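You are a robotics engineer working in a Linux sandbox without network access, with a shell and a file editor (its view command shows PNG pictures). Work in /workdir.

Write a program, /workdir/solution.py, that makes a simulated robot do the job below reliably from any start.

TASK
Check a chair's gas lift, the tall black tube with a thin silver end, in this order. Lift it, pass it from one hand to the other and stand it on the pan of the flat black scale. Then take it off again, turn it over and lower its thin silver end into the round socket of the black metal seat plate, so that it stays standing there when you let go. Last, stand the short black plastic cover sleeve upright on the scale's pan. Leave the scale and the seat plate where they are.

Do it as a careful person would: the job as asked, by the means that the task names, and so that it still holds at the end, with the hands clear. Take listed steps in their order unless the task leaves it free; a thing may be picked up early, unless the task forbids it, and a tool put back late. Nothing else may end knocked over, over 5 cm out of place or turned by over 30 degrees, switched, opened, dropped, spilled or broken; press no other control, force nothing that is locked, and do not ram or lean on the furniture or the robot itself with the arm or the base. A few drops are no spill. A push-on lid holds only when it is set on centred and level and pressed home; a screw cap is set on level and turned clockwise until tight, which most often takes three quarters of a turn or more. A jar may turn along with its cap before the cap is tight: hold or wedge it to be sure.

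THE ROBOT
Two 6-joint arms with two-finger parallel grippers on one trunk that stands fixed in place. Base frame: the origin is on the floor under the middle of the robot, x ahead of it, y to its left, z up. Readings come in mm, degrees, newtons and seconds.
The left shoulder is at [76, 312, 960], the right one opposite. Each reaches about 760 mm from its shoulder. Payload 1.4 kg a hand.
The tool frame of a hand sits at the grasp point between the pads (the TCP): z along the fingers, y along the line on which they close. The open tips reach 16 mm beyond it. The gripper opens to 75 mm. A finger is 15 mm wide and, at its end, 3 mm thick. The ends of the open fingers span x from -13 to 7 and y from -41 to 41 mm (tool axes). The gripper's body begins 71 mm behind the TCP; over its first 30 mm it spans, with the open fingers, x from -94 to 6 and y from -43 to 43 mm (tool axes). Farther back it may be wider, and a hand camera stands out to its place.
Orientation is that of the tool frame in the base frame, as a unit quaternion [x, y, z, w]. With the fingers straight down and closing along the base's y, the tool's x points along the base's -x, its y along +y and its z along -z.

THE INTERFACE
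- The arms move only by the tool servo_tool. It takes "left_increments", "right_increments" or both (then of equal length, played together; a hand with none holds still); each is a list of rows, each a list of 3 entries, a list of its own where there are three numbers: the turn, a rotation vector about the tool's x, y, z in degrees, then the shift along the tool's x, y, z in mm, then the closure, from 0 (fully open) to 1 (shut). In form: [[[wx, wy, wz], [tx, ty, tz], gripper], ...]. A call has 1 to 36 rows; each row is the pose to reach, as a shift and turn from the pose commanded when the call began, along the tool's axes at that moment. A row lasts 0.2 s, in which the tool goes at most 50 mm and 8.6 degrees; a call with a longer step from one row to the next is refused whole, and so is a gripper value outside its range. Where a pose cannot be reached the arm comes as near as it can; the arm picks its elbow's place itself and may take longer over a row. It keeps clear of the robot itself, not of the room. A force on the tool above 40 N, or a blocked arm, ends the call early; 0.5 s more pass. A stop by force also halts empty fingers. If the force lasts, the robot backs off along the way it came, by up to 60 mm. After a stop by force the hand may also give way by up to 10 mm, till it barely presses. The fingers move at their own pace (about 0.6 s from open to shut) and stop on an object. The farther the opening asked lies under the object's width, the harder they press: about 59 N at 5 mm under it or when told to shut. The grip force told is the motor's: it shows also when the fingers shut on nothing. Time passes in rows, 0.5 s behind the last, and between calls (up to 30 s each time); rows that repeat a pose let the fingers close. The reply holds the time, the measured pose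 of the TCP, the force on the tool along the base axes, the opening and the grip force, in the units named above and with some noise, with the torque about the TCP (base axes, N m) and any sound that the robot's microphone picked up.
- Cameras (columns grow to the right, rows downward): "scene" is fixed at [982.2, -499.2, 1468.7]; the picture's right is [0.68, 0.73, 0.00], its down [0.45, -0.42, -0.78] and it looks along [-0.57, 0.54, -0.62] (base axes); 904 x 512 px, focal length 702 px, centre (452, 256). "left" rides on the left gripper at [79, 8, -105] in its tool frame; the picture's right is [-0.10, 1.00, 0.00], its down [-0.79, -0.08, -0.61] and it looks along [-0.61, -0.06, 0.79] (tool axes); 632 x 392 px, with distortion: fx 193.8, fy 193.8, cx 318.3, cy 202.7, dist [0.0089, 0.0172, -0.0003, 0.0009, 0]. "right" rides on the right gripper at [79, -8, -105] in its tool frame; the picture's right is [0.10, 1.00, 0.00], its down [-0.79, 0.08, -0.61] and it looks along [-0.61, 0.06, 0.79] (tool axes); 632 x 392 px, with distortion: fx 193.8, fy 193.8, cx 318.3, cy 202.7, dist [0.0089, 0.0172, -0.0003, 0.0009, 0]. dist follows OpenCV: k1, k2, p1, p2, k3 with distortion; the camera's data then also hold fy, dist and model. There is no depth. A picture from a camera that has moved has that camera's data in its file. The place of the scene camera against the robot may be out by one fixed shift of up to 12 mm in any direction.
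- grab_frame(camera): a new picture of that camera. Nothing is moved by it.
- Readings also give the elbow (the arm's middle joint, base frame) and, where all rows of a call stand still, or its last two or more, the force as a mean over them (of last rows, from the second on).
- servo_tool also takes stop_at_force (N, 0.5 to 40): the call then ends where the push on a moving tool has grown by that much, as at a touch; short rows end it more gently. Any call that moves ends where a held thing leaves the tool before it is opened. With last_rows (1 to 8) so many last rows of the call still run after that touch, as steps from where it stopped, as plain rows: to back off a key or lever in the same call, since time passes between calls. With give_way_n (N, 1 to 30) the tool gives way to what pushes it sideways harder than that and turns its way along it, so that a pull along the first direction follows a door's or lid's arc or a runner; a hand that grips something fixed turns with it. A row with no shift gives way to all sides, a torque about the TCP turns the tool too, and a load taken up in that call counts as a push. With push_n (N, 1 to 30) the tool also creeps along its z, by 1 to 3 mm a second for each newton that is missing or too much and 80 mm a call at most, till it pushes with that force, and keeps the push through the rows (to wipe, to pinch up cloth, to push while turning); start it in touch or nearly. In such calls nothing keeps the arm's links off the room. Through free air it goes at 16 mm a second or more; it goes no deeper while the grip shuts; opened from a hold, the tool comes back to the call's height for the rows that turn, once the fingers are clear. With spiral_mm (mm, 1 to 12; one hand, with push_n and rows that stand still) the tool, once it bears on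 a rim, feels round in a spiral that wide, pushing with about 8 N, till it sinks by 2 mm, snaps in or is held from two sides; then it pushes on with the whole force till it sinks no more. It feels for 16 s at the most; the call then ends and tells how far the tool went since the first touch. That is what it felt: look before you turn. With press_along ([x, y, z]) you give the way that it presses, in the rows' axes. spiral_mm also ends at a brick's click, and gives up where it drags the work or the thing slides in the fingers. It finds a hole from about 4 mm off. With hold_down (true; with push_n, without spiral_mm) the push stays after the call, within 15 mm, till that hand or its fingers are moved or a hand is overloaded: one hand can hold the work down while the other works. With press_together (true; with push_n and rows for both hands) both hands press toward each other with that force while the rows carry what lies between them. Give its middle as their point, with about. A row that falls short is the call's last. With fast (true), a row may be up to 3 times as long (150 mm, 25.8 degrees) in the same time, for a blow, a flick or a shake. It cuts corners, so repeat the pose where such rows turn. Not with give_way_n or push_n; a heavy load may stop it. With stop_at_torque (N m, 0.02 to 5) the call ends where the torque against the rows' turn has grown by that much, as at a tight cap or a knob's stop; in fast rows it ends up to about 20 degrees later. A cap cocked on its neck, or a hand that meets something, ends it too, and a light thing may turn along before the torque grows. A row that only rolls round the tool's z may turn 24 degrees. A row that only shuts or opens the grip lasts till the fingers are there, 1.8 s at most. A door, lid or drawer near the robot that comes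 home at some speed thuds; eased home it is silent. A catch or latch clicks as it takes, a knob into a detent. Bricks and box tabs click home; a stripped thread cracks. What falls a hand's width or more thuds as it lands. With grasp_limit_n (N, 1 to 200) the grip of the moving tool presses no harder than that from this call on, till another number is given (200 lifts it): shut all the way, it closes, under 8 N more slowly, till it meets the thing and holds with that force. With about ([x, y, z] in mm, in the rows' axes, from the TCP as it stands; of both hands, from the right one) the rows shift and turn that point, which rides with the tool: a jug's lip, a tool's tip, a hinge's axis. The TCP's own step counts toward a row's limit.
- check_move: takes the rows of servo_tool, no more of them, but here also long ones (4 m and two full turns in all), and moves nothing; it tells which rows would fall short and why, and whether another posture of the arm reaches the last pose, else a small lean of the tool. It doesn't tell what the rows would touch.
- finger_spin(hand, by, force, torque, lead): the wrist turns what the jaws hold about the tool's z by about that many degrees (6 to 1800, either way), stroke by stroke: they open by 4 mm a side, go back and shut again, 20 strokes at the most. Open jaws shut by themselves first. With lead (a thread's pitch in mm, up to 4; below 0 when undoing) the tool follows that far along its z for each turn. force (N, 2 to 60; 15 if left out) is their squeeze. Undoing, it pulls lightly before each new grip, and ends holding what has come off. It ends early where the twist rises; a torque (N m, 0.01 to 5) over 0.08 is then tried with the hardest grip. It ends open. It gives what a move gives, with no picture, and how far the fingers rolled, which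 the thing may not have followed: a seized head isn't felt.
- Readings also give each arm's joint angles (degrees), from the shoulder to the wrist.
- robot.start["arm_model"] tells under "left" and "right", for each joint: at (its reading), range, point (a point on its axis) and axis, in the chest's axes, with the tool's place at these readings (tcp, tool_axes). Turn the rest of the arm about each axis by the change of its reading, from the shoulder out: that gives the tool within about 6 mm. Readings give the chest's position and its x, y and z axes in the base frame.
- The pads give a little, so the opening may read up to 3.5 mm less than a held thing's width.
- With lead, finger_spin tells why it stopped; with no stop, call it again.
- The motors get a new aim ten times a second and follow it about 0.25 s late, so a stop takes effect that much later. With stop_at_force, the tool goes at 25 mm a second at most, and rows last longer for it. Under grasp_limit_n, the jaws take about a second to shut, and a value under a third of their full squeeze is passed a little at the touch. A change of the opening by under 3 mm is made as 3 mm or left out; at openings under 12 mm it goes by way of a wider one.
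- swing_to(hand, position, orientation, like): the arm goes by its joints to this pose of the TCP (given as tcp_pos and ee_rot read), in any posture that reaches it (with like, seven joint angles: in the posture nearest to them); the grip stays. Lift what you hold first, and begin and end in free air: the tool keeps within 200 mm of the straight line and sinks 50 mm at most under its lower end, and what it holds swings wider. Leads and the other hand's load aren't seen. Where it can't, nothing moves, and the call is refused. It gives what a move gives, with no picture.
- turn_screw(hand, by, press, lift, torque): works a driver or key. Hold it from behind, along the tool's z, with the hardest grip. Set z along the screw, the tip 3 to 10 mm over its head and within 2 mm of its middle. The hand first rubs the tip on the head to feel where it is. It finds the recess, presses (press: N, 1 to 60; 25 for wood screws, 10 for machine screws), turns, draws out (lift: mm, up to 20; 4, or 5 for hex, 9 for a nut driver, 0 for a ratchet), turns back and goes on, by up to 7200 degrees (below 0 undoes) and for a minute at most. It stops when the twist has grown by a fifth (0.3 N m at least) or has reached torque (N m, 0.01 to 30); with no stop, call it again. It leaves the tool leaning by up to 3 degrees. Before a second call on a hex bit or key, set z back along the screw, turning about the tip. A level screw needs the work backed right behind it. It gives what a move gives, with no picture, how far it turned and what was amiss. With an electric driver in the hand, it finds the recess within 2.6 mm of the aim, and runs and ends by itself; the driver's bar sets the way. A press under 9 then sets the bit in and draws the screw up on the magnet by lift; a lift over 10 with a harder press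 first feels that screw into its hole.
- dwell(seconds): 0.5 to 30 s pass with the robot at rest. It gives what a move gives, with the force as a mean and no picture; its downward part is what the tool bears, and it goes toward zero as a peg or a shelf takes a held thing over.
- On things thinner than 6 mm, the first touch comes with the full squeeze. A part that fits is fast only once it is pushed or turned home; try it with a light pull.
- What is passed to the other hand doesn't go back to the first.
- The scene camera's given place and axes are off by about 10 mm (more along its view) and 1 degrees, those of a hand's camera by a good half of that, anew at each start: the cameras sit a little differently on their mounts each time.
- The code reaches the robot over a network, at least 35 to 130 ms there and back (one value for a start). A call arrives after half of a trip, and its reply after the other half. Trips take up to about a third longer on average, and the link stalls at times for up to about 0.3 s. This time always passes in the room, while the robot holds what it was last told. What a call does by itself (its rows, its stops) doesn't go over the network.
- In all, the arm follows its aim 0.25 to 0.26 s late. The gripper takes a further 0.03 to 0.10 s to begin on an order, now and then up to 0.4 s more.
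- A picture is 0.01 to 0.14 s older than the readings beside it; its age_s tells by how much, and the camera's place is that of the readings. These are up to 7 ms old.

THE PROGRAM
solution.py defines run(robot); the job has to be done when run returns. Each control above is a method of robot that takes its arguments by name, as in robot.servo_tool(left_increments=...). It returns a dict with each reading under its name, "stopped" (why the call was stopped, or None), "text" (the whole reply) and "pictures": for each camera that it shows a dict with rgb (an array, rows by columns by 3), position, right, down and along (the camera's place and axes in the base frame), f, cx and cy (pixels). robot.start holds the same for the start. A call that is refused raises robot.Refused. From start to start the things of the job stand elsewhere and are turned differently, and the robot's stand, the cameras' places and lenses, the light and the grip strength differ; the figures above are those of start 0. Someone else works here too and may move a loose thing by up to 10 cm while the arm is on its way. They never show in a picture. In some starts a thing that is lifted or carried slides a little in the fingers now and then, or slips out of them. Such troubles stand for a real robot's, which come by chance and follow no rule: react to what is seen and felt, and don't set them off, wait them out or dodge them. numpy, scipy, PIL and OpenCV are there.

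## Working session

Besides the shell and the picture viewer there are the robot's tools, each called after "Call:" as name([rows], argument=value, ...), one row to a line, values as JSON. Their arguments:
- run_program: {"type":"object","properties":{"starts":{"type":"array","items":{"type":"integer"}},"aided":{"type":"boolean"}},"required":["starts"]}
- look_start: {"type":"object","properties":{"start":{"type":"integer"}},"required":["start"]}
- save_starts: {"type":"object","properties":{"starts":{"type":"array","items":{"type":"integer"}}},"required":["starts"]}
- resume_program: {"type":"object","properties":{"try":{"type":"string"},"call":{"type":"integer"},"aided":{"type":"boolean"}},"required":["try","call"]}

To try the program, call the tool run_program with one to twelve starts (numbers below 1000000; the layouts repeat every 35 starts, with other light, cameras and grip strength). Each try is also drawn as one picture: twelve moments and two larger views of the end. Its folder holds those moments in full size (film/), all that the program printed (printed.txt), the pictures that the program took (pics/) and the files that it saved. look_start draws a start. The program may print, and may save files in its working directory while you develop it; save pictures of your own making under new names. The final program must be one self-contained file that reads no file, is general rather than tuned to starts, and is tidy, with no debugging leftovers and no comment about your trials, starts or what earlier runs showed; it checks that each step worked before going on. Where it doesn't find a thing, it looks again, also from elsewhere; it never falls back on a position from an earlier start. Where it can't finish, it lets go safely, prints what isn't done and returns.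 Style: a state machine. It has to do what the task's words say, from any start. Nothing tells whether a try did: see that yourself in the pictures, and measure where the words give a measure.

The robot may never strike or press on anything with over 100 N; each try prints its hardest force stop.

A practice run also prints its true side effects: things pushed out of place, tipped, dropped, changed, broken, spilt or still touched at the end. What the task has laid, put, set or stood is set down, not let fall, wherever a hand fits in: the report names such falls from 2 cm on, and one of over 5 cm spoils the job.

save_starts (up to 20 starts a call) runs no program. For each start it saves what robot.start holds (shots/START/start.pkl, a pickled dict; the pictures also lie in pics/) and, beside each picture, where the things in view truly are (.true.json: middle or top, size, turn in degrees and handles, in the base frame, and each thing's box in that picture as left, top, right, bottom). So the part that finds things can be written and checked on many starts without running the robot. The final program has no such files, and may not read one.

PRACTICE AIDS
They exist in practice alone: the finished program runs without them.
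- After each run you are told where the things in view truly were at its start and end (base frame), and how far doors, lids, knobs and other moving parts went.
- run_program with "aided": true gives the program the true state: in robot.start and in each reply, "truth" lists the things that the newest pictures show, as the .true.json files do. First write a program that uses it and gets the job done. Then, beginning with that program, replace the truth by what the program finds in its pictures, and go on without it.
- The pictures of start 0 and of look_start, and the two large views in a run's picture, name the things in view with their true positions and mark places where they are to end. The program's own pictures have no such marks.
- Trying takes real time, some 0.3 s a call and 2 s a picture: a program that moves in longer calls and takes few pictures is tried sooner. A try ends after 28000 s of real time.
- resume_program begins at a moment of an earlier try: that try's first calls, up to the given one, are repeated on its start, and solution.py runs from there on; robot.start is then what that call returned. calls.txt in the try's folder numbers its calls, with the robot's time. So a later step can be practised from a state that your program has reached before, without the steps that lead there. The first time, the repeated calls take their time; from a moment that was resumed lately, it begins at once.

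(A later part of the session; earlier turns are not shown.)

```bash
cd /workdir; cat src/d_arm.py; cat src/e_world.py
```

```text
# ---------------------------------------------------------------- the arms

class Trouble(Exception):
    """A step did not go as it should."""


def camera_pose(picture):
    axes = np.column_stack([picture["right"], picture["down"], picture["along"]])
    return pose(Rotation.from_matrix(axes).as_matrix(), picture["position"])


def between(a, b, step=2.5):
    return np.linspace(a, b, int(np.abs(b - a).max() / step) + 2)


def eased(poses, mm, degrees):
    """Indices into a dense list of poses that make rows with a gentle start and stop."""
    steps = np.array([gap_between(a, b) for a, b in zip(poses, poses[1:])]) / [mm, degrees]
    way = np.r_[0, np.cumsum(np.linalg.norm(steps, axis=1) + 1e-6)]
    count = int(way[-1]) + 3
    pace = np.minimum(np.minimum(np.arange(1, count + 1), np.arange(count, 0, -1)) / 3, 1)
    return np.interp(np.cumsum(pace) / pace.sum() * way[-1], way, np.arange(len(way)))


def play(commands, **options):
    """Send equally long lists of commanded postures, one for each arm that is to move, and come to rest."""
    arms = list(commands)
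    commands = {arm: np.clip(np.r_[c, [c[-1]] * 2], arm.kin.low + 0.3, arm.kin.high - 0.3) for arm, c in commands.items()}
    for first in range(0, len(commands[arms[0]]), 36):
        chunks = {arm: commands[arm][first:first + 36] for arm in arms}
        rows = {arm.name + "_increments": arm.rows(chunks[arm]) for arm in arms}
        try:
            reply = arms[0].robot.servo_tool(**rows, **options)
        except arms[0].robot.Refused as refusal:
            raise Trouble(f"a move was refused: {refusal}")
        for arm in (arms[0], arms[0].other):
            arm.read(reply)
        for arm in arms:
            arm.aim = arm.q if reply["stopped"] else chunks[arm][-1]
        if reply["stopped"]:
            raise Trouble(reply["stopped"])


class Arm:
    """One arm: what it reads, what it was told, and where its hand truly is.

    The true hand is the read posture plus an error in each joint, a shift of the whole and a
    small turn of the tool; these twelve errors are learnt from the pictures. They tend to cancel
    where the hand points down in front of the shoulder. The joints are springs with friction, so
    a command has to lead its posture; each joint's law for that is learnt from the moves."""

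    HAND_DOWN = np.array([0, 10, -5, 85, 0, 0.0])
    FIRST_DOUBT = np.array([0.7, 0.7, 0.9, 3.0, 1.8, 2.0, 3.0, 3.0, 3.0, 0.4, 0.4, 0.4])
    PLAY = np.array([0.2, 0.25, 0.25, 0.6, 0.6, 0.6, 0.9, 0.9, 0.9, 0.15, 0.15, 0.15])
    STIFFNESS = np.array([80.0, 80, 80, 10, 10, 10])
    FRICTION = np.array([0.22, 0.6, 0.45, 0.4, 0.4, 0.3])
    TREMOR = np.array([0.5, -1.2, 0.9, -1.0, 1.0, 1.0])

    def __init__(self, robot, name):
        self.robot, self.name, self.other = robot, name, None
        self.kin = Kinematics(robot.start["arm_model"][name], np.array(robot.start["chest position"]))
        root = np.diag(self.FIRST_DOUBT)
        root[6:9, :6] = -self.twists(self.HAND_DOWN)[:3] * self.FIRST_DOUBT[:6]
        self.error, self.doubt = np.zeros(12), root @ root.T
        self.law = np.c_[np.ones(6), self.FRICTION, np.full(6, 0.04), np.zeros(6)]
        self.law_doubt = np.tile(np.diag([0.08, 0.1, 0.03, 0.2]) ** 2, (6, 1, 1))
        self.closure, self.load, self.bearing, self.sample_view = 0.0, None, 0.0, None
        self.hand = Node(np.eye(4))
        self.read(robot.start)
        self.aim, self.seen_at = self.q, self.q
        self.nominal_mount = inverse(self.hand.world()) @ camera_pose(robot.start["pictures"][name])
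        self.mount = Node(self.nominal_mount, spread(4.5, 4.5, 5.5, 0.35, 0.35, 0.35), self.hand)

    def read(self, reply):
        self.gap = reply[self.name + "_finger_gap"]
        q = self.kin.posture(reply[self.name + "_joint angles"])
        J = self.twists(q)[:3]
        self.q = q + J.T @ np.linalg.solve(J @ J.T + 4 * np.eye(3), reply[self.name + "_tcp_pos"] - self.kin.forward(q)[:3, 3])
        self.place_hand()

    # -- where the hand truly is

    def twists(self, q, point=(0, 0, 0)):
        """The shift of a point of the tool, and the tool's turn, for one degree of each joint."""
        shoulder, elbow, pitch, centre, link, T = self.kin.chain(q)
        axes = np.stack([0 * elbow + UP] + [link[..., 1]] * 3 + [link[..., 2], T[..., :3, 2]], -2)
        pivots = np.stack([0 * elbow + self.kin.foot, shoulder, elbow, pitch, centre, centre], -2)
        at = T[..., :3, 3] + T[..., :3, :3] @ np.asarray(point, float)
        return np.swapaxes(np.concatenate([np.radians(np.cross(axes, at[..., None, :] - pivots)), axes], -1), -1, -2)

    def pose_at(self, q):
        """Where the hand truly is at read postures."""
        return pose(None, self.error[6:9]) @ self.kin.forward(q + self.error[:6]) @ pose(rot(self.error[9:]))

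    def posture_for(self, T):
        """The read postures that truly put the hand at T, and by how much they are out of reach."""
        q, short = self.kin.solve(pose(None, -self.error[6:9]) @ T @ pose(rot(-self.error[9:])))
        return q - self.error[:6], short

    def place_hand(self):
        T = self.pose_at(self.q)
        self.doubt_root = np.linalg.cholesky(self.doubt)
        ways = np.c_[self.twists(self.q + self.error[:6]), np.eye(6, 3), np.r_[np.zeros((3, 3)), T[:3, :3]]]
        self.hand.reset(T, ways @ self.doubt_root)

    def loosen(self, share):
        self.doubt = self.doubt + np.diag((share * self.PLAY) ** 2)
        self.place_hand()

    def before_looking(self):
        moved = np.abs(self.q - self.seen_at).max()
        self.loosen(min(0.05 + 0.25 * min(moved, 1) + moved / 40, 1.3))
        self.seen_at = self.q

    def after_looking(self):
        """Take over what was found out about the hand."""
        T = self.hand.world()
        self.error = self.error + self.doubt_root @ self.hand.z
        self.doubt = self.doubt_root @ self.hand.covariance @ self.doubt_root.T + 1e-6 * np.eye(12)
        bare = self.kin.forward(self.q + self.error[:6])
        self.error[6:] = np.r_[T[:3, 3] - bare[:3, 3], rotvec(bare[:3, :3].T @ T[:3, :3])]
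        self.place_hand()

    # -- bulk

    def hand_capsules(self, gap=None):
        """The fingers (first four), the gripper's body and the camera, in the tool frame."""
        y = (self.gap if gap is None else gap) / 2
        eye = self.nominal_mount[:3, 3] + [5, 0, -7]
        fingers = [[1, s * (y + 2), 10, 1, s * (y + 10), -52, 6] for s in (-1, 1)]
        fingers += [[-6, s * (y + 2), 9, -52, s * (y + 10), -58, 7] for s in (-1, 1)]
        wide = max(y + 8, 30)
        return np.array(fingers + [[x, -wide, -88, x, wide, -88, 18] for x in (-10, -44, -78)]
                        + [[-44, 0, -115, -44, 0, -160, 33], [-20, 0, -150, *eye, 7], [*eye, *eye, 15]])

    def capsules(self, q, gap=None, load=None):
        """Capsules round the arm at read postures: five links, the hand, then a load (shape, grip)."""
        shoulder, elbow, pitch, centre, link, _ = self.kin.chain(q + self.error[:6])
        pitch, centre = pitch + self.error[6:9], centre + self.error[6:9]
        crank = elbow + 45 * unit(np.cross(pitch - elbow, link[..., 1])) + 0.1 * (pitch - elbow)
        links = [(shoulder - 70 * UP, shoulder, 45), (shoulder, elbow, 45), (crank, pitch, 42), (pitch, centre, 36),
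                 (centre, centre + 45 * link[..., 2], 33)]
        links = np.stack([np.concatenate([a, b, np.full(a.shape[:-1] + (1,), r)], -1) for a, b, r in links], -2)
        parts = self.hand_capsules(gap)
        if load is not None:
            parts = np.r_[parts, moved_capsules(load[1], load[0].capsules)]
        T = self.pose_at(q)
        ends = [np.einsum("...ij,kj->...ki", T[..., :3, :3], parts[:, k:k + 3]) + T[..., None, :3, 3] for k in (0, 3)]
        return np.concatenate([links, np.concatenate(ends + [0 * ends[0][..., :1] + parts[:, 6:]], -1)], -2)

    def carried(self):
        return None if self.load is None else (self.load.shape, self.load.local())

    # -- moving

    def sag(self, q, load):
        """The degrees by which each joint's command has to lead to bear a load (shape, grip)."""
        if load is None:
            return np.zeros(np.shape(q))
        rise = self.twists(q + self.error[:6], apply(load[1], load[0].BALANCE * UP))[..., 2, :]
        return np.degrees(np.degrees(rise) / 1000 * load[0].WEIGHT / self.STIFFNESS)

    def terms(self, q, way):
        sag = self.sag(q, self.carried()) * self.bearing
        return np.stack([sag, 0 * sag + way, np.abs(sag) * way, 0 * sag + 1], -1)

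    def command(self, q, way=0.0):
        """The commands that hold postures, with the borne share of the load, when reached going one way."""
        return q + (self.terms(q, way) * self.law).sum(-1)

    def learn(self, way, noise, moved):
        """Bring the joints' laws into line with where a move through free air came to rest."""
        miss = self.aim - self.command(self.q, way)
        if np.abs(miss).max() < 2.0:
            self.law_doubt = self.law_doubt + np.diag([0, 0.3, 0, 1]) ** 2 * (0.08 + min(moved / 80, 0.25)) ** 2
            h = self.terms(self.q, way)
            spread_h = np.einsum("jab,jb->ja", self.law_doubt, h)
            gain = spread_h / ((h * spread_h).sum(1) + noise ** 2)[:, None]
            self.law = self.law + gain * miss[:, None]
            self.law[:, 1:3] = np.maximum(self.law[:, 1:3], [0.05, 0])
            self.law_doubt = self.law_doubt - gain[:, :, None] * spread_h[:, None, :]

    def rows(self, commands):
        steps = inverse(self.kin.forward(self.aim)) @ self.kin.forward(commands)
        return [[rotvec(step[:3, :3]).tolist(), step[:3, 3].tolist(), self.closure] for step in steps]

    def follow(self, path, mm=28.0, degrees=5.5, free=True):
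        """Go through read postures; free says that nothing is touched on the way."""
        corners = np.r_[[self.q], path]
        dense = np.concatenate([[self.q]] + [between(a, b, 1.0)[1:] for a, b in zip(corners, corners[1:])])
        resting, anchor = self.command(self.q), self.q
        ways = [np.clip((self.aim - resting) / (self.command(self.q, 1.0) - resting), -1, 1)]
        for q in dense[1:]:
            moves = np.abs(q - anchor) > 0.04
            ways.append(np.where(moves, np.sign(q - anchor), ways[-1]))
            anchor = np.where(moves, q, anchor)
        commands = np.r_[[self.aim], self.command(dense[1:], np.array(ways[1:]))]
        at = eased(self.kin.forward(commands), mm, degrees)
        play({self: np.column_stack([np.interp(at, np.arange(len(dense)), column) for column in commands.T])})
        if free:
            moved = np.abs(self.q - dense[0])
            self.learn(ways[-1], np.where(moved > 0.1, 0.03 + mm / 250, 0.2), moved.max())

    def line(self, T, mm=16.0, free=True):
        """Bring the hand straight to a pose."""
        here = self.hand.world()
        path = self.posture_for(np.array([blend(here, T, s) for s in np.linspace(0, 1, 13)[1:]]))[0]
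        if np.abs(np.diff(np.r_[[self.q], path], axis=0)).max() > 18 or self.kin.slack(path).min() < -3:
            raise Trouble(f"the {self.name} arm can't go straight on")
        self.follow(path, mm, mm / 5, free)

    def tremble(self, count=10):
        """A dying tremor, which frees what sticks."""
        s = np.arange(count + 1)[:, None]
        play({self: self.aim + self.TREMOR * (-1) ** s * (1 - s / count)})

    def shift_load(self, bearing, T=None, count=7):
        """Commands that take up or give off the load's weight, with the hand where it is or at T."""
        self.bearing = bearing
        self.loosen(1.0)
        return np.linspace(self.aim, self.command(self.q if T is None else self.posture_for(T)[0]), count + 1)[1:]

    def grip(self, closure, **options):
        self.closure = closure
        play({self: np.array([self.aim] * 4)}, **options)


# ---------------------------------------------------------------- what stands where

AREA = (220, 988, -768, 640)
POLE = np.array([[0, 0, 860, 0, 0, 1600, 35.0]])
HALF_TURN, HEAD_DOWN, ON_ITS_SIDE = (pose(rot(turn)) for turn in ([0, 0, 180], [180, 0, 0], [0, 90, 0]))
NO_CAPSULES = np.zeros((0, 7))


def spun(place, spins):
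    """A place turned about its own z axis by each of some angles."""
    S = np.tile(np.eye(4), np.shape(spins) + (1, 1))
    S[..., :3, :3] = turn_about(2, spins)
    return place @ S


def lying(shape, headings):
    """Poses of a round thing on its side, with its balance point over the origin."""
    return spun(pose(None, shape.RADIUS * UP), headings) @ ON_ITS_SIDE @ pose(None, -shape.BALANCE * UP)


def upright(T):
    return abs(T[2, 2]) > 0.9


def play_of(shape, T, mm):
    """The ways in which a thing that rests at T may be off."""
    if shape.slab is not None:
        return spread(mm, mm, 0, 0, 0, mm / 2.5)
    if upright(T):
        return spread(mm, mm, 0, 0, 0, 0)
    return spread(mm, mm, mm / 2, mm / 5, mm / 5, mm / 2, about=shape.BALANCE * T[:3, 2])


def slide_of(grip, mm):
    """A held thing may slide along the pads and swivel between them, but hardly anything else."""
    return mm * spread(1, 0.12, 0.5, 0.08, 0.5, 0.1, about=-grip[:3, 3])


def merit(sightings):
    """The share of an outline that lies on edges, less where little of it shows."""
    hits, count = np.sum([s.support() for s in sightings] + [(0, 0)], axis=0)
    return hits / (count + 25)


class World:
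    """The cameras and the things, kept up to date by fitting their outlines to pictures."""

    SHAPES = (Plate(), Scale(), Lift(), Cover())

    def __init__(self, robot, arms):
        self.robot, self.arms = robot, arms
        self.scene = Node(camera_pose(robot.start["pictures"]["scene"]), spread(10, 10, 10, 0.7, 0.7, 0.7))
        self.chest = Node(np.eye(4), shape=Chest())
        self.things, self.views, self.sightings = {}, {}, []
        self.cells = grid_of(np.arange(AREA[0], AREA[1], 10), np.arange(AREA[2], AREA[3], 10), [TABLE])
        self.bare = np.zeros(len(self.cells), bool)

    def rest(self, shape, T, mm):
        """Note that a thing rests at about this pose."""
        self.things[type(shape)] = Node(T, play_of(shape, T, mm), shape=shape)
        return self.things[type(shape)]

    def missing(self):
        return [shape for shape in self.SHAPES if type(shape) not in self.things]

    def bulk(self, but=None):
        return np.concatenate([NO_CAPSULES] + [moved_capsules(body.world(), body.shape.capsules)
                                               for body in self.things.values() if body is not but])

    def beside(self, kind, points):
        """How far points lie outside a flat thing's footprint."""
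        if kind not in self.things:
            return np.full(len(points), np.inf)
        body = self.things[kind]
        return (np.abs(apply(inverse(body.world()), points)[:, :2]) - body.shape.slab[:2]).max(1)

    # -- pictures

    def view(self, camera, picture=None):
        """A picture, new unless one is given, with what the robot itself hides of it."""
        picture = picture or self.robot.grab_frame(camera=camera)["pictures"][camera]
        blockers = [POLE]
        for arm in self.arms.values():
            capsules = arm.capsules(arm.q) + [0, 0, 0, 0, 0, 0, 5]
            blockers.append(capsules[:3] if arm.name == camera else capsules)
        view = View(picture, self.scene if camera == "scene" else self.arms[camera].mount, np.concatenate(blockers))
        if camera != "scene":
            fingers, to_camera = Fingers(self.arms[camera].gap), inverse(view.node.local())
            for part in fingers.sides(fingers.BULK) + [fingers.BODY]:
                hull = cv2.convexHull(np.clip(view.pixels(apply(to_camera, part)), -2000, 2000).astype(np.int32))
                cv2.fillConvexPoly(view.clear, hull, 0)
                cv2.polylines(view.clear, [hull], True, 0, 5)
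        return view

    def register_scene(self):
        """Pin the scene camera to the robot's own beam."""
        self.views = {"scene": self.view("scene")}
        sightings = [Sighting(self.views["scene"], self.chest)]
        search(sightings, [self.scene])
        refine(sightings, [self.scene])
        self.scene.commit(spread(3, 3, 3, 0.2, 0.2, 0.2))

    def calibrate_mount(self, arm, pictures):
        """Find a camera on its mount from its open fingers; gives how well they fit."""
        fingers = Node(np.eye(4), parent=arm.hand, shape=Fingers(arm.gap))
        sightings = [Sighting(View(picture, arm.mount), fingers) for picture in pictures]
        arm.mount.reset(arm.nominal_mount, arm.mount.root)
        search(sightings, [arm.mount], ((4, 1.0), (2, 0.5), (2, 0.25), (2, 0.1)), 6000)
        refine(sightings, [arm.mount])
        arm.sample_view = self.view(arm.name, pictures[-1])
        return max(support([s])[0] for s in sightings)

    def look(self, *cameras):
        """Take pictures and bring the hands, their loads and the things into line with them."""
        for arm in self.arms.values():
            if arm.load is not None:
                arm.load.commit(slide_of(arm.load.local(), min(0.3 + np.abs(arm.q - arm.seen_at).max() / 3, 4)))
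            arm.before_looking()
        self.views = {camera: self.view(camera) for camera in ("scene",) + cameras}
        self.follow_up([self.views["scene"]])
        self.fit()
        if self.follow_up([self.views[camera] for camera in cameras]):
            self.fit()

    def fit(self):
        bodies = list(self.things.values())
        self.sightings = [Sighting(view, body, bodies) for view in self.views.values() for body in bodies]
        self.sightings.append(Sighting(self.views["scene"], self.chest, bodies))
        self.sightings = [s for s in self.sightings if s.trace() > 6]
        for body in bodies:
            if body.parent is None and np.abs(body.root).max() > 3:
                search([s for s in self.sightings if s.body is body and s.view.node is self.scene], [body])
        unplaced = [arm.hand for arm in self.arms.values()]
        for arm in sorted(self.arms.values(), key=lambda a: a.load is not None):
            unplaced.remove(arm.hand)
            own = [s for s in self.sightings if (s.body.rides_on(arm.hand) or s.view.node.rides_on(arm.hand))
                   and not any(s.body.rides_on(hand) for hand in unplaced)]
            loose = [b for b in bodies if b is arm.load or (b.parent is None and np.abs(b.root).max() > 3)]
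            search([s for s in self.sightings if s in own or (s.body in loose and s.view.node is self.scene)], [arm.hand] + loose)
        refine(self.sightings, [self.scene] + [arm.hand for arm in self.arms.values()] + bodies)
        self.scene.commit(spread(0.3, 0.3, 0.3, 0.02, 0.02, 0.02))
        for arm in self.arms.values():
            arm.after_looking()
        for body in bodies:
            body.commit(play_of(body.shape, body.local(), 0.4) if body.parent is None else slide_of(body.local(), 0.1))

    def shown(self, body, views=None):
        """The share of a thing's outline that pictures bear out, and how many points of it should show."""
        bodies = list(self.things.values())
        hits, count = np.sum([Sighting(view, body, bodies).support() for view in views or self.views.values()], axis=0)
        return hits / max(count, 1), count

    def confirms(self, body):
        """Whether one of the last pictures clearly shows the thing where it is taken to be."""
        return any(share > 0.55 and count > 30 for share, count in (self.shown(body, [v]) for v in self.views.values()))

    def follow_up(self, views):
        """Find again what has been moved; tells whether anything has."""
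        moved = False
        for body in list(self.things.values()):
            for view in views:
                share, count = self.shown(body, [view])
                if body.parent is None and np.abs(body.root).max() < 3 and count > 35 and share < 0.45:
                    fit, T = self.find(body.shape, view, body.world()[:3, 3])
                    if fit > max(0.5, self.rating(view, body) + 0.2):
                        self.rest(body.shape, T, 4)
                        moved = True
                        break
        return moved

    # -- searching

    def rating(self, view, body):
        others = [b for b in self.things.values() if type(b.shape) is not type(body.shape)]
        dark = 1.0 if isinstance(body.shape, Scale) else min(1.0, 0.3 + blackness(view, body))
        return merit([Sighting(view, body, others)]) * dark

    def ground(self, shape, spots):
        """The heights at which a thing could rest at spots; nan where another is in the way."""
        if shape.slab is not None:
            return np.where(self.beside(Plate if isinstance(shape, Scale) else Scale, spots) > 70, TABLE, np.nan)
        heights = TABLE + Scale.HEIGHT * (self.beside(Scale, spots) < 0)
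        return np.where(self.beside(Plate, spots) > (10 if isinstance(shape, Cover) else -45), heights, np.nan)

    def find(self, shape, view, near=None, fallen=False):
        """Search for a thing, all over or near a point; gives how well the best place fits, and its pose."""
        others = [b for b in self.things.values() if type(b.shape) is not type(shape)]
        area = AREA if near is None else (near[0] - 128, near[0] + 127, near[1] - 128, near[1] + 127)
        two_ways = shape.slab is not None or fallen
        rests = lying(shape, np.arange(0, 180, 8)) if fallen else spun(np.eye(4), np.arange(0, 180 if two_ways else 1, 6))
        fits = [(0.0, None)]
        for T in scan(view, shape, rests, area, lambda spots: self.ground(shape, spots)):
            middle = apply(T, shape.BALANCE * UP * fallen)
            for start in (T, turned(T, HALF_TURN[:3, :3], middle))[:1 + two_ways]:
                body = Node(start, np.c_[play_of(shape, start, 9), spread(0, 0, 3, 0, 0, 0)], shape=shape)
                sighting = [Sighting(view, body, others)]
                if fallen:
                    search(sighting, [body], tries=800)
                refine(sighting, [body], (6, 4, 2))
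                place = body.world()
                if not fallen:
                    place[2, 3] = start[2, 3]
                fits.append((self.rating(view, body), place))
        return max(fits, key=lambda fit: fit[0])

    def map_table(self, view):
        """Note the cells that a picture shows to be bare table: those that look like most of it."""
        seen = view.sees(self.cells, self.bulk() + [0, 0, 0, 0, 0, 0, 3])
        seen &= (self.beside(Scale, self.cells) > 0) & (self.beside(Plate, self.cells) > 0)
        seen &= apply(inverse(self.things[Scale].world()), self.cells)[:, 1] > -Scale.slab[1]
        near = seen & (np.minimum(self.beside(Scale, self.cells), self.beside(Plate, self.cells)) < 150)
        if near.sum() > 80:
            colours = np.log(cv2.blur(view.rgb, (3, 3))[view.index(view.project(self.cells))] + 8.0)
            off = colours - np.median(colours[near], axis=0)
            bright = off.mean(1)
            self.bare |= seen & (np.abs(bright + 0.1) < 0.45) & (np.abs(off - bright[:, None]).max(1) < 0.08)

    def elbow_room(self, points):
        """How far points lie from anything that is not known to be bare table."""
        columns, rows = len(np.unique(self.cells[:, 0])), len(np.unique(self.cells[:, 1]))
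        bare = cv2.medianBlur(self.bare.reshape(rows, columns).astype(np.uint8), 3)
        room = 10 * cv2.distanceTransform(np.pad(bare, 1), cv2.DIST_L2, 5) - 5
        index = np.clip(np.rint((points[..., :2] - self.cells[0, :2]) / 10).astype(int) + 1, 0, [columns + 1, rows + 1])
        return room[index[..., 1], index[..., 0]]
```

```bash
cd /workdir; cat src/f_plan.py; cat src/g_hands.py
```

```text
# ---------------------------------------------------------------- choosing postures and ways

FINGERS, LOAD = slice(4, 8), slice(14, None)


def box_distance(capsules, T, low, high):
    """Distances from capsules to a box given in the frame T."""
    a, b = apply(inverse(T), capsules[..., :3]), apply(inverse(T), capsules[..., 3:6])
    points = a[..., None, :] + np.linspace(0, 1, 6)[:, None] * (b - a)[..., None, :]
    outside = np.maximum(low - points, points - high)
    distance = np.linalg.norm(np.maximum(outside, 0), axis=-1) + np.minimum(outside.max(-1), 0)
    return distance.min(-1) - capsules[..., 6]


def capsule_distance(moving, fixed):
    """Distances from each moving capsule to the nearest fixed one."""
    m = moving[..., None, :]
    if len(fixed) == 0:
        return np.full(moving.shape[:-1], np.inf)
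    return (segment_distance(m[..., :3], m[..., 3:6], fixed[:, :3], fixed[:, 3:6]) - m[..., 6] - fixed[:, 6]).min(-1)


def rooms(world, arm, q, load=None, gap=None, skip=None, other_q=None):
    """For each capsule of an arm at postures: the room to what is flat, and to everything else."""
    own = arm.capsules(q, gap, load)
    moving = own[..., 1:, :]
    fixed = [POLE, arm.other.capsules(arm.other.q if other_q is None else other_q) + [0, 0, 0, 0, 0, 0, 6]]
    below = np.minimum(moving[..., 2], moving[..., 5]) - moving[..., 6] - TABLE - Lift.LENGTH * (Lift not in world.things)
    for body in world.things.values():
        if body is not arm.load and body is not skip:
            fixed.append(moved_capsules(body.world(), body.shape.capsules))
            if body.shape.slab is not None:
                below = np.minimum(below, box_distance(moving, body.world(), -body.shape.slab, body.shape.slab))
    room = capsule_distance(moving, np.concatenate(fixed))
    room[..., 1:] = np.minimum(room[..., 1:], box_distance(moving[..., 1:, :], np.eye(4), Chest.LOW, Chest.HIGH))
    ahead, behind = own[..., 13:, None, :], own[..., None, :3, :]
    fold = segment_distance(ahead[..., :3], ahead[..., 3:6], behind[..., :3], behind[..., 3:6]) - ahead[..., 6] - behind[..., 6]
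    room[..., 12:] = np.minimum(room[..., 12:], fold.min(-1))
    return below, room


def clearance(world, arm, q, **situation):
    """The least room round an arm and its load at postures."""
    return np.minimum(*rooms(world, arm, q, arm.carried(), **situation)).min(-1)


def find_way(world, arm, goal, margin=28.0):
    """Postures that lead to the goal with room to spare; less of it is asked near both ends."""
    start = arm.q
    ends = np.array([start, goal])
    end_room = clearance(world, arm, ends)

    def clear(a, b):
        q = between(a, b)
        away = np.abs(q[:, None] - ends).max(-1)
        need = np.minimum((end_room - 3 + 0.8 * away).min(1), margin)
        return (clearance(world, arm, q) >= need).all()

    if clear(start, goal):
        return [goal]
    random = np.random.default_rng(1)
    trees = [[[start]], [[goal]]]
    for turn in range(1200):
        grown, facing = trees[turn % 2], trees[1 - turn % 2]
        aim = start + random.uniform() * (goal - start) + random.normal(size=6) * min(8 + turn / 12, 50)
        aim = np.clip(aim, arm.kin.low + 8, arm.kin.high - 8)
        branch = min(grown, key=lambda b: np.abs(b[-1] - aim).sum())
        aim = branch[-1] + (aim - branch[-1]) * min(1, random.uniform(8, 30) / np.abs(aim - branch[-1]).max())
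        if ease_of(arm, aim, arm.carried()) < 2 or not clear(branch[-1], aim):
            continue
        grown.append(branch + [aim])
        other = min(facing, key=lambda b: np.abs(b[-1] - aim).sum())
        if clear(aim, other[-1]):
            way = grown[-1] + other[::-1] if turn % 2 == 0 else other + grown[-1][::-1]
            short = [0]
            while short[-1] < len(way) - 1:
                short.append(next(k for k in range(len(way) - 1, short[-1], -1) if k == short[-1] + 1 or clear(way[short[-1]], way[k])))
            return [way[k] for k in short[1:]]
    raise Trouble(f"the {arm.name} arm finds no clear way")


def grip_of(height, dip, depth=0.0, flipped=False):
    """The pose in the tool frame of an upright round thing, taken at this height with dipped fingers.

    flipped gives the grip that has dipped fingers when the thing is upside down."""
    R = (HEAD_DOWN[:3, :3] if flipped else np.eye(3)) @ tool_axes(0.0, dip)
    return inverse(pose(R, height * UP + depth * R[:, 2]))


def raised(T, mm):
    T = np.array(T)
    T[..., 2, 3] += mm
    return T


def backed(T, mm):
    return T @ pose(None, [0, 0, -mm])


def ease_of(arm, q, load=None):
    """The degrees left to a joint limit, a straight elbow or a wrist that lines up two joints."""
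    def left(q):
        return np.minimum(arm.kin.slack(q), np.minimum(78 - np.abs(q[..., 4]), (q[..., 2] + 84 - arm.kin.crank) / 2))
    return left(q) if load is None else np.minimum(left(q), left(q + arm.sag(q, load)))


def ease(arm, T, load=None):
    """Postures for tool poses, and how easy they are; below zero they are out of reach."""
    q, short = arm.posture_for(T)
    return q, ease_of(arm, q, load) - np.maximum(short, 0)


ENOUGH = 15.0


def rate(world, arm, stages, cost=0.0, most=1200, **situation):
    """Score ways of doing something; each stage is (tool poses, load), with one pose for each way.

    The score is the least ease or half the least room, up to ENOUGH, less the cost. The fingertips
    may come close to what is flat, and the load may rest on it."""
    solved = [ease(arm, T, load) for T, load in stages]
    score = np.minimum(np.min([e for _, e in solved], axis=0), ENOUGH)
    order = np.argsort(cost - score)[:most]
    order = order[score[order] > -5]
    for (q, _), (_, load) in zip(solved, stages):
        below, room = rooms(world, arm, q[order], load, **situation)
        below[:, FINGERS] += 18
        below[:, LOAD] += 100
        score[order] = np.minimum(score[order], np.minimum(below, room).min(-1) / 2)
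    score[~np.isin(np.arange(len(score)), order)] = -np.inf
    return score, solved[0][0]


def strain(arm, T):
    """A small cost that favours straight wrists and short moves."""
    q = arm.posture_for(T)[0]
    return 0.03 * np.abs(q[..., 4]) + 0.01 * np.abs(q - arm.q).max(-1)


def lookout(world, arm, points, other_q=None, load_at=None, avoid=()):
    """A posture from which an arm's camera sees points well, and not along any of the avoided lines."""
    random, count, middle = np.random.default_rng(len(avoid)), 6000, points.mean(0)
    heading, dip = random.uniform(-180, 180, count), random.uniform(12, 70, count)
    sight, distance = tool_axes(heading, dip)[..., 2], random.uniform(200, 480, count)
    T = np.tile(np.eye(4), (count, 1, 1))
    T[:, :3, :3] = tool_axes(heading + random.uniform(-40, 40, count), dip + random.uniform(5, 40, count))
    eyes = middle - distance[:, None] * sight
    T[:, :3, 3] = eyes - T[:, :3, :3] @ arm.mount.local()[:3, 3]
    q, easy = ease(arm, T)
    T, q, eyes, heading, distance = (a[easy > 8] for a in (T, q, eyes, heading, distance))
    other = arm.other.capsules(arm.other.q if other_q is None else other_q, load=load_at)
    below, room = rooms(world, arm, q, other_q=other_q)
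    room = np.min([below - 30, room, capsule_distance(arm.capsules(q)[:, 1:], other) - 25], axis=(0, 2))
    local = np.einsum("nji,nkj->nki", (T @ arm.mount.local())[:, :3, :3], points - eyes[:, None])
    seen = arm.sample_view.clear[arm.sample_view.index(arm.sample_view.pixels(local))] > 0
    blockers = np.r_[other[:14], world.bulk(arm.other.load)]
    blockers = blockers[(segment_distance(points[:, None], points[:, None], blockers[:, :3], blockers[:, 3:6]) > blockers[:, 6]).all(0)]
    gaps = segment_distance(eyes[:, None, None], points[None, :, None], blockers[:, :3], blockers[:, 3:6]) - blockers[:, 6]
    score = (seen & (gaps.min(-1) > 8)).mean(1) ** 2 / (distance + 150) * (room > 32)
    for eye in avoid:
        score *= 0.25 + np.abs(np.sin(np.radians(heading) - np.arctan2(*(middle - eye)[1::-1])))
    if not score.any():
        raise Trouble(f"the {arm.name} camera finds no place to look from")
    return q[(score * (1 - np.abs(q - arm.q).max(-1) / 900)).argmax()]


# ---------------------------------------------------------------- taking and putting

SPINS, LEANS = np.arange(-180, 180, 3.0), np.array([0, -6, 6, -12, 12.0])
STANDOFF, HOVER = 70.0, 45.0


def width_at(shape, grip):
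    """How wide a thing is between the pads."""
    on_rod = isinstance(shape, Lift) and inverse(grip)[2, 3] > Lift.TUBE
    return 2 * (Lift.ROD if on_rod else shape.RADIUS)


def spins_for(T):
    """The turns about a thing's own axis from which a hand may come."""
    if abs(T[2, 2]) > 0.5:
        return SPINS
    down = T[:3, :3].T @ -UP
    return np.degrees(np.arctan2(down[1], down[0])) + np.r_[LEANS, -20, 20, -28, 28]


class Hands:
    """The skills that the job is made of."""

    PARKED = np.array([25, -5, 5, 80, 0, 0.0])

    def __init__(self, robot):
        self.robot = robot
        self.left, self.right = Arm(robot, "left"), Arm(robot, "right")
        self.left.other, self.right.other = self.right, self.left
        self.arms = (self.left, self.right)
        self.world = World(robot, {arm.name: arm for arm in self.arms})

    def mirrored(self, arm, q):
        """A posture of the left arm, for either."""
        return np.array(q, float) * ([1] * 6 if arm is self.left else [-1, 1, 1, 1, -1, -1])

    def go(self, arm, q):
        """Move to a posture by a clear way, more gently with a load."""
        if np.abs(q - arm.q).max() > 1.5:
            arm.follow(find_way(self.world, arm, q), *((32.0, 6.0) if arm.load is None else (24.0, 4.5)))

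    def park(self, arm):
        self.go(arm, self.mirrored(arm, self.PARKED))

    def look(self, *arms):
        """Look with the scene camera and those of some arms; things that have gone astray are trouble."""
        before = dict(self.world.things)
        self.world.look(*(arm.name for arm in arms))
        for kind, body in before.items():
            if self.world.things[kind] is not body:
                raise Trouble(f"the {kind.name} has been moved")
        for arm in self.arms:
            if arm.load is not None and not self.holds(arm):
                raise Trouble(f"the {arm.load.shape.name} has left the fingers")

    def holds(self, arm):
        width = width_at(arm.load.shape, arm.load.local())
        return arm.closure > 0 and 0.6 * width < arm.gap < width + 5

    def make_sure_of(self, body):
        if not self.world.confirms(body):
            if body.parent is None:
                del self.world.things[type(body.shape)]
            raise Trouble(f"the {body.shape.name} isn't seen where it should be")

    def watch(self, arm, points, q, avoid=()):
        """Bring an arm's camera to where it sees points that the other will work at in a posture."""
        self.go(arm, lookout(self.world, arm, points, q, arm.other.carried(), avoid))

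    # -- taking

    def hold_for(self, arm, body, grips, **situation):
        """The best way for an arm to take a thing with one of some (grip, cost): score, grip, spin."""
        best = (-np.inf, None, None)
        spins = spins_for(body.world())
        for grip, cost in grips:
            T, load = spun(body.world(), spins) @ inverse(grip), (body.shape, grip)
            cost = cost + strain(arm, T)
            score = rate(self.world, arm, [(T, None), (backed(T, STANDOFF), None), (raised(T, HOVER), load)],
                         cost, gap=75, skip=body, **situation)[0]
            score = np.where(score > 0, score - cost, -np.inf)
            best = max(best, (score.max(), grip, spins[score.argmax()]), key=lambda hold: hold[0])
        return best

    def close_on(self, arm, body, grip, spin):
        """Come up to a thing in steps, correcting by sight, and close the fingers on it."""
        def goal(back):
            return backed(spun(body.world(), spin) @ inverse(grip), back)

        width = width_at(body.shape, grip)
        tolerance = np.clip((75 - width) / 7, 1.2, 3.5)
        self.go(arm, arm.posture_for(goal(STANDOFF))[0])
        for back in (STANDOFF, 32.0, 0.0):
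            if back < STANDOFF:
                arm.line(goal(back), free=back > 0)
            self.look(arm, *[arm.other] * (body.parent is not None))
            self.make_sure_of(body)
            off = apply(inverse(goal(back)), arm.hand.world()[:3, 3])
            if abs(off[1]) > tolerance or np.linalg.norm(off) > (4 if back == 0 else 8):
                arm.settle(goal(back), tolerance, strength=0.7 if back == 0 else 1.0, tries=2)
        arm.grip(1.0, grasp_limit_n=body.shape.SQUEEZE)
        if not width - 8 < arm.gap < width + 5:
            raise Trouble(f"the {arm.name} fingers didn't close on the {body.shape.name}")
        grip = inverse(arm.hand.world()) @ body.world()
        grip = turned(grip, align(grip[:3, 2], grip[:3, 2] * [1, 0, 1]), apply(grip, inverse(grip)[2, 3] * UP))
        grip[1, 3] = 0
        body.parent, arm.load = arm.hand, body
        body.reset(grip, slide_of(grip, 2.0))

    def take(self, arm, body, grip, spin, rise):
        self.close_on(arm, body, grip, spin)
        play({arm: arm.shift_load(1.0)})
        arm.line(raised(arm.hand.world(), rise))
        self.look(arm)
        self.make_sure_of(body)

    # -- putting

    def place_for(self, arm, places, cost=0.0):
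        """The best of some places for what an arm holds: its score and the place."""
        T, load = places @ inverse(arm.load.local()), arm.carried()
        cost = cost + strain(arm, T)
        score = rate(self.world, arm, [(T, load), (raised(T, HOVER), load), (backed(T, STANDOFF), None)], cost, gap=75)[0]
        score = np.where(score > 0, score - cost, -np.inf)
        if score.max() == -np.inf:
            raise Trouble(f"the {arm.name} arm has no place for the {arm.load.shape.name}")
        return places[score.argmax()]

    def put(self, arm, place, *watchers):
        """Set what an arm holds down at a place, let go and draw back."""
        body = arm.load

        def goal(rise):
            return raised(place @ inverse(body.local()), rise)

        self.go(arm, arm.posture_for(goal(HOVER))[0])
        self.look(arm, *watchers)
        arm.line(goal(14))
        self.look(arm, *watchers)
        arm.settle(goal(10), 2.5, body.local()[:3, 3], tries=1)
        arm.line(goal(-2), mm=8, free=False)
        self.hand_over_weight(arm)
        self.look(arm, *watchers)
        T = body.world()
        T = turned(T, align(T[:3, 2], place[:3, 2] if upright(place) else T[:3, 2] * [1, 1, 0]), T[:3, 3])
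        self.let_go(arm, shifted(T, (place[2, 3] - T[2, 3]) * UP))
        self.look(arm, *watchers)

    def hand_over_weight(self, arm):
        """Leave the load's weight to what it rests on, until the arm neither lifts nor pushes."""
        height = arm.hand.world()[2, 3]
        play({arm: arm.shift_load(0.0, 8)})
        for _ in range(3):
            q = arm.q
            arm.shake_to(q, 0.5, 6)
            if gap_between(arm.pose_at(q), arm.hand.world())[0] < 1.5:
                break
        if height - arm.hand.world()[2, 3] > 30:
            play({arm: arm.shift_load(1.0)})
            raise Trouble(f"nothing bears the {arm.load.shape.name}")

    def let_go(self, arm, T):
        """Open the fingers on a thing that rests at T, and draw back."""
        shape, arm.load = arm.load.shape, None
        body = self.world.rest(shape, T, 2.5)
        arm.grip(0.0)
        arm.loosen(0.8)
        arm.line(backed(arm.hand.world(), STANDOFF))
        return body
```

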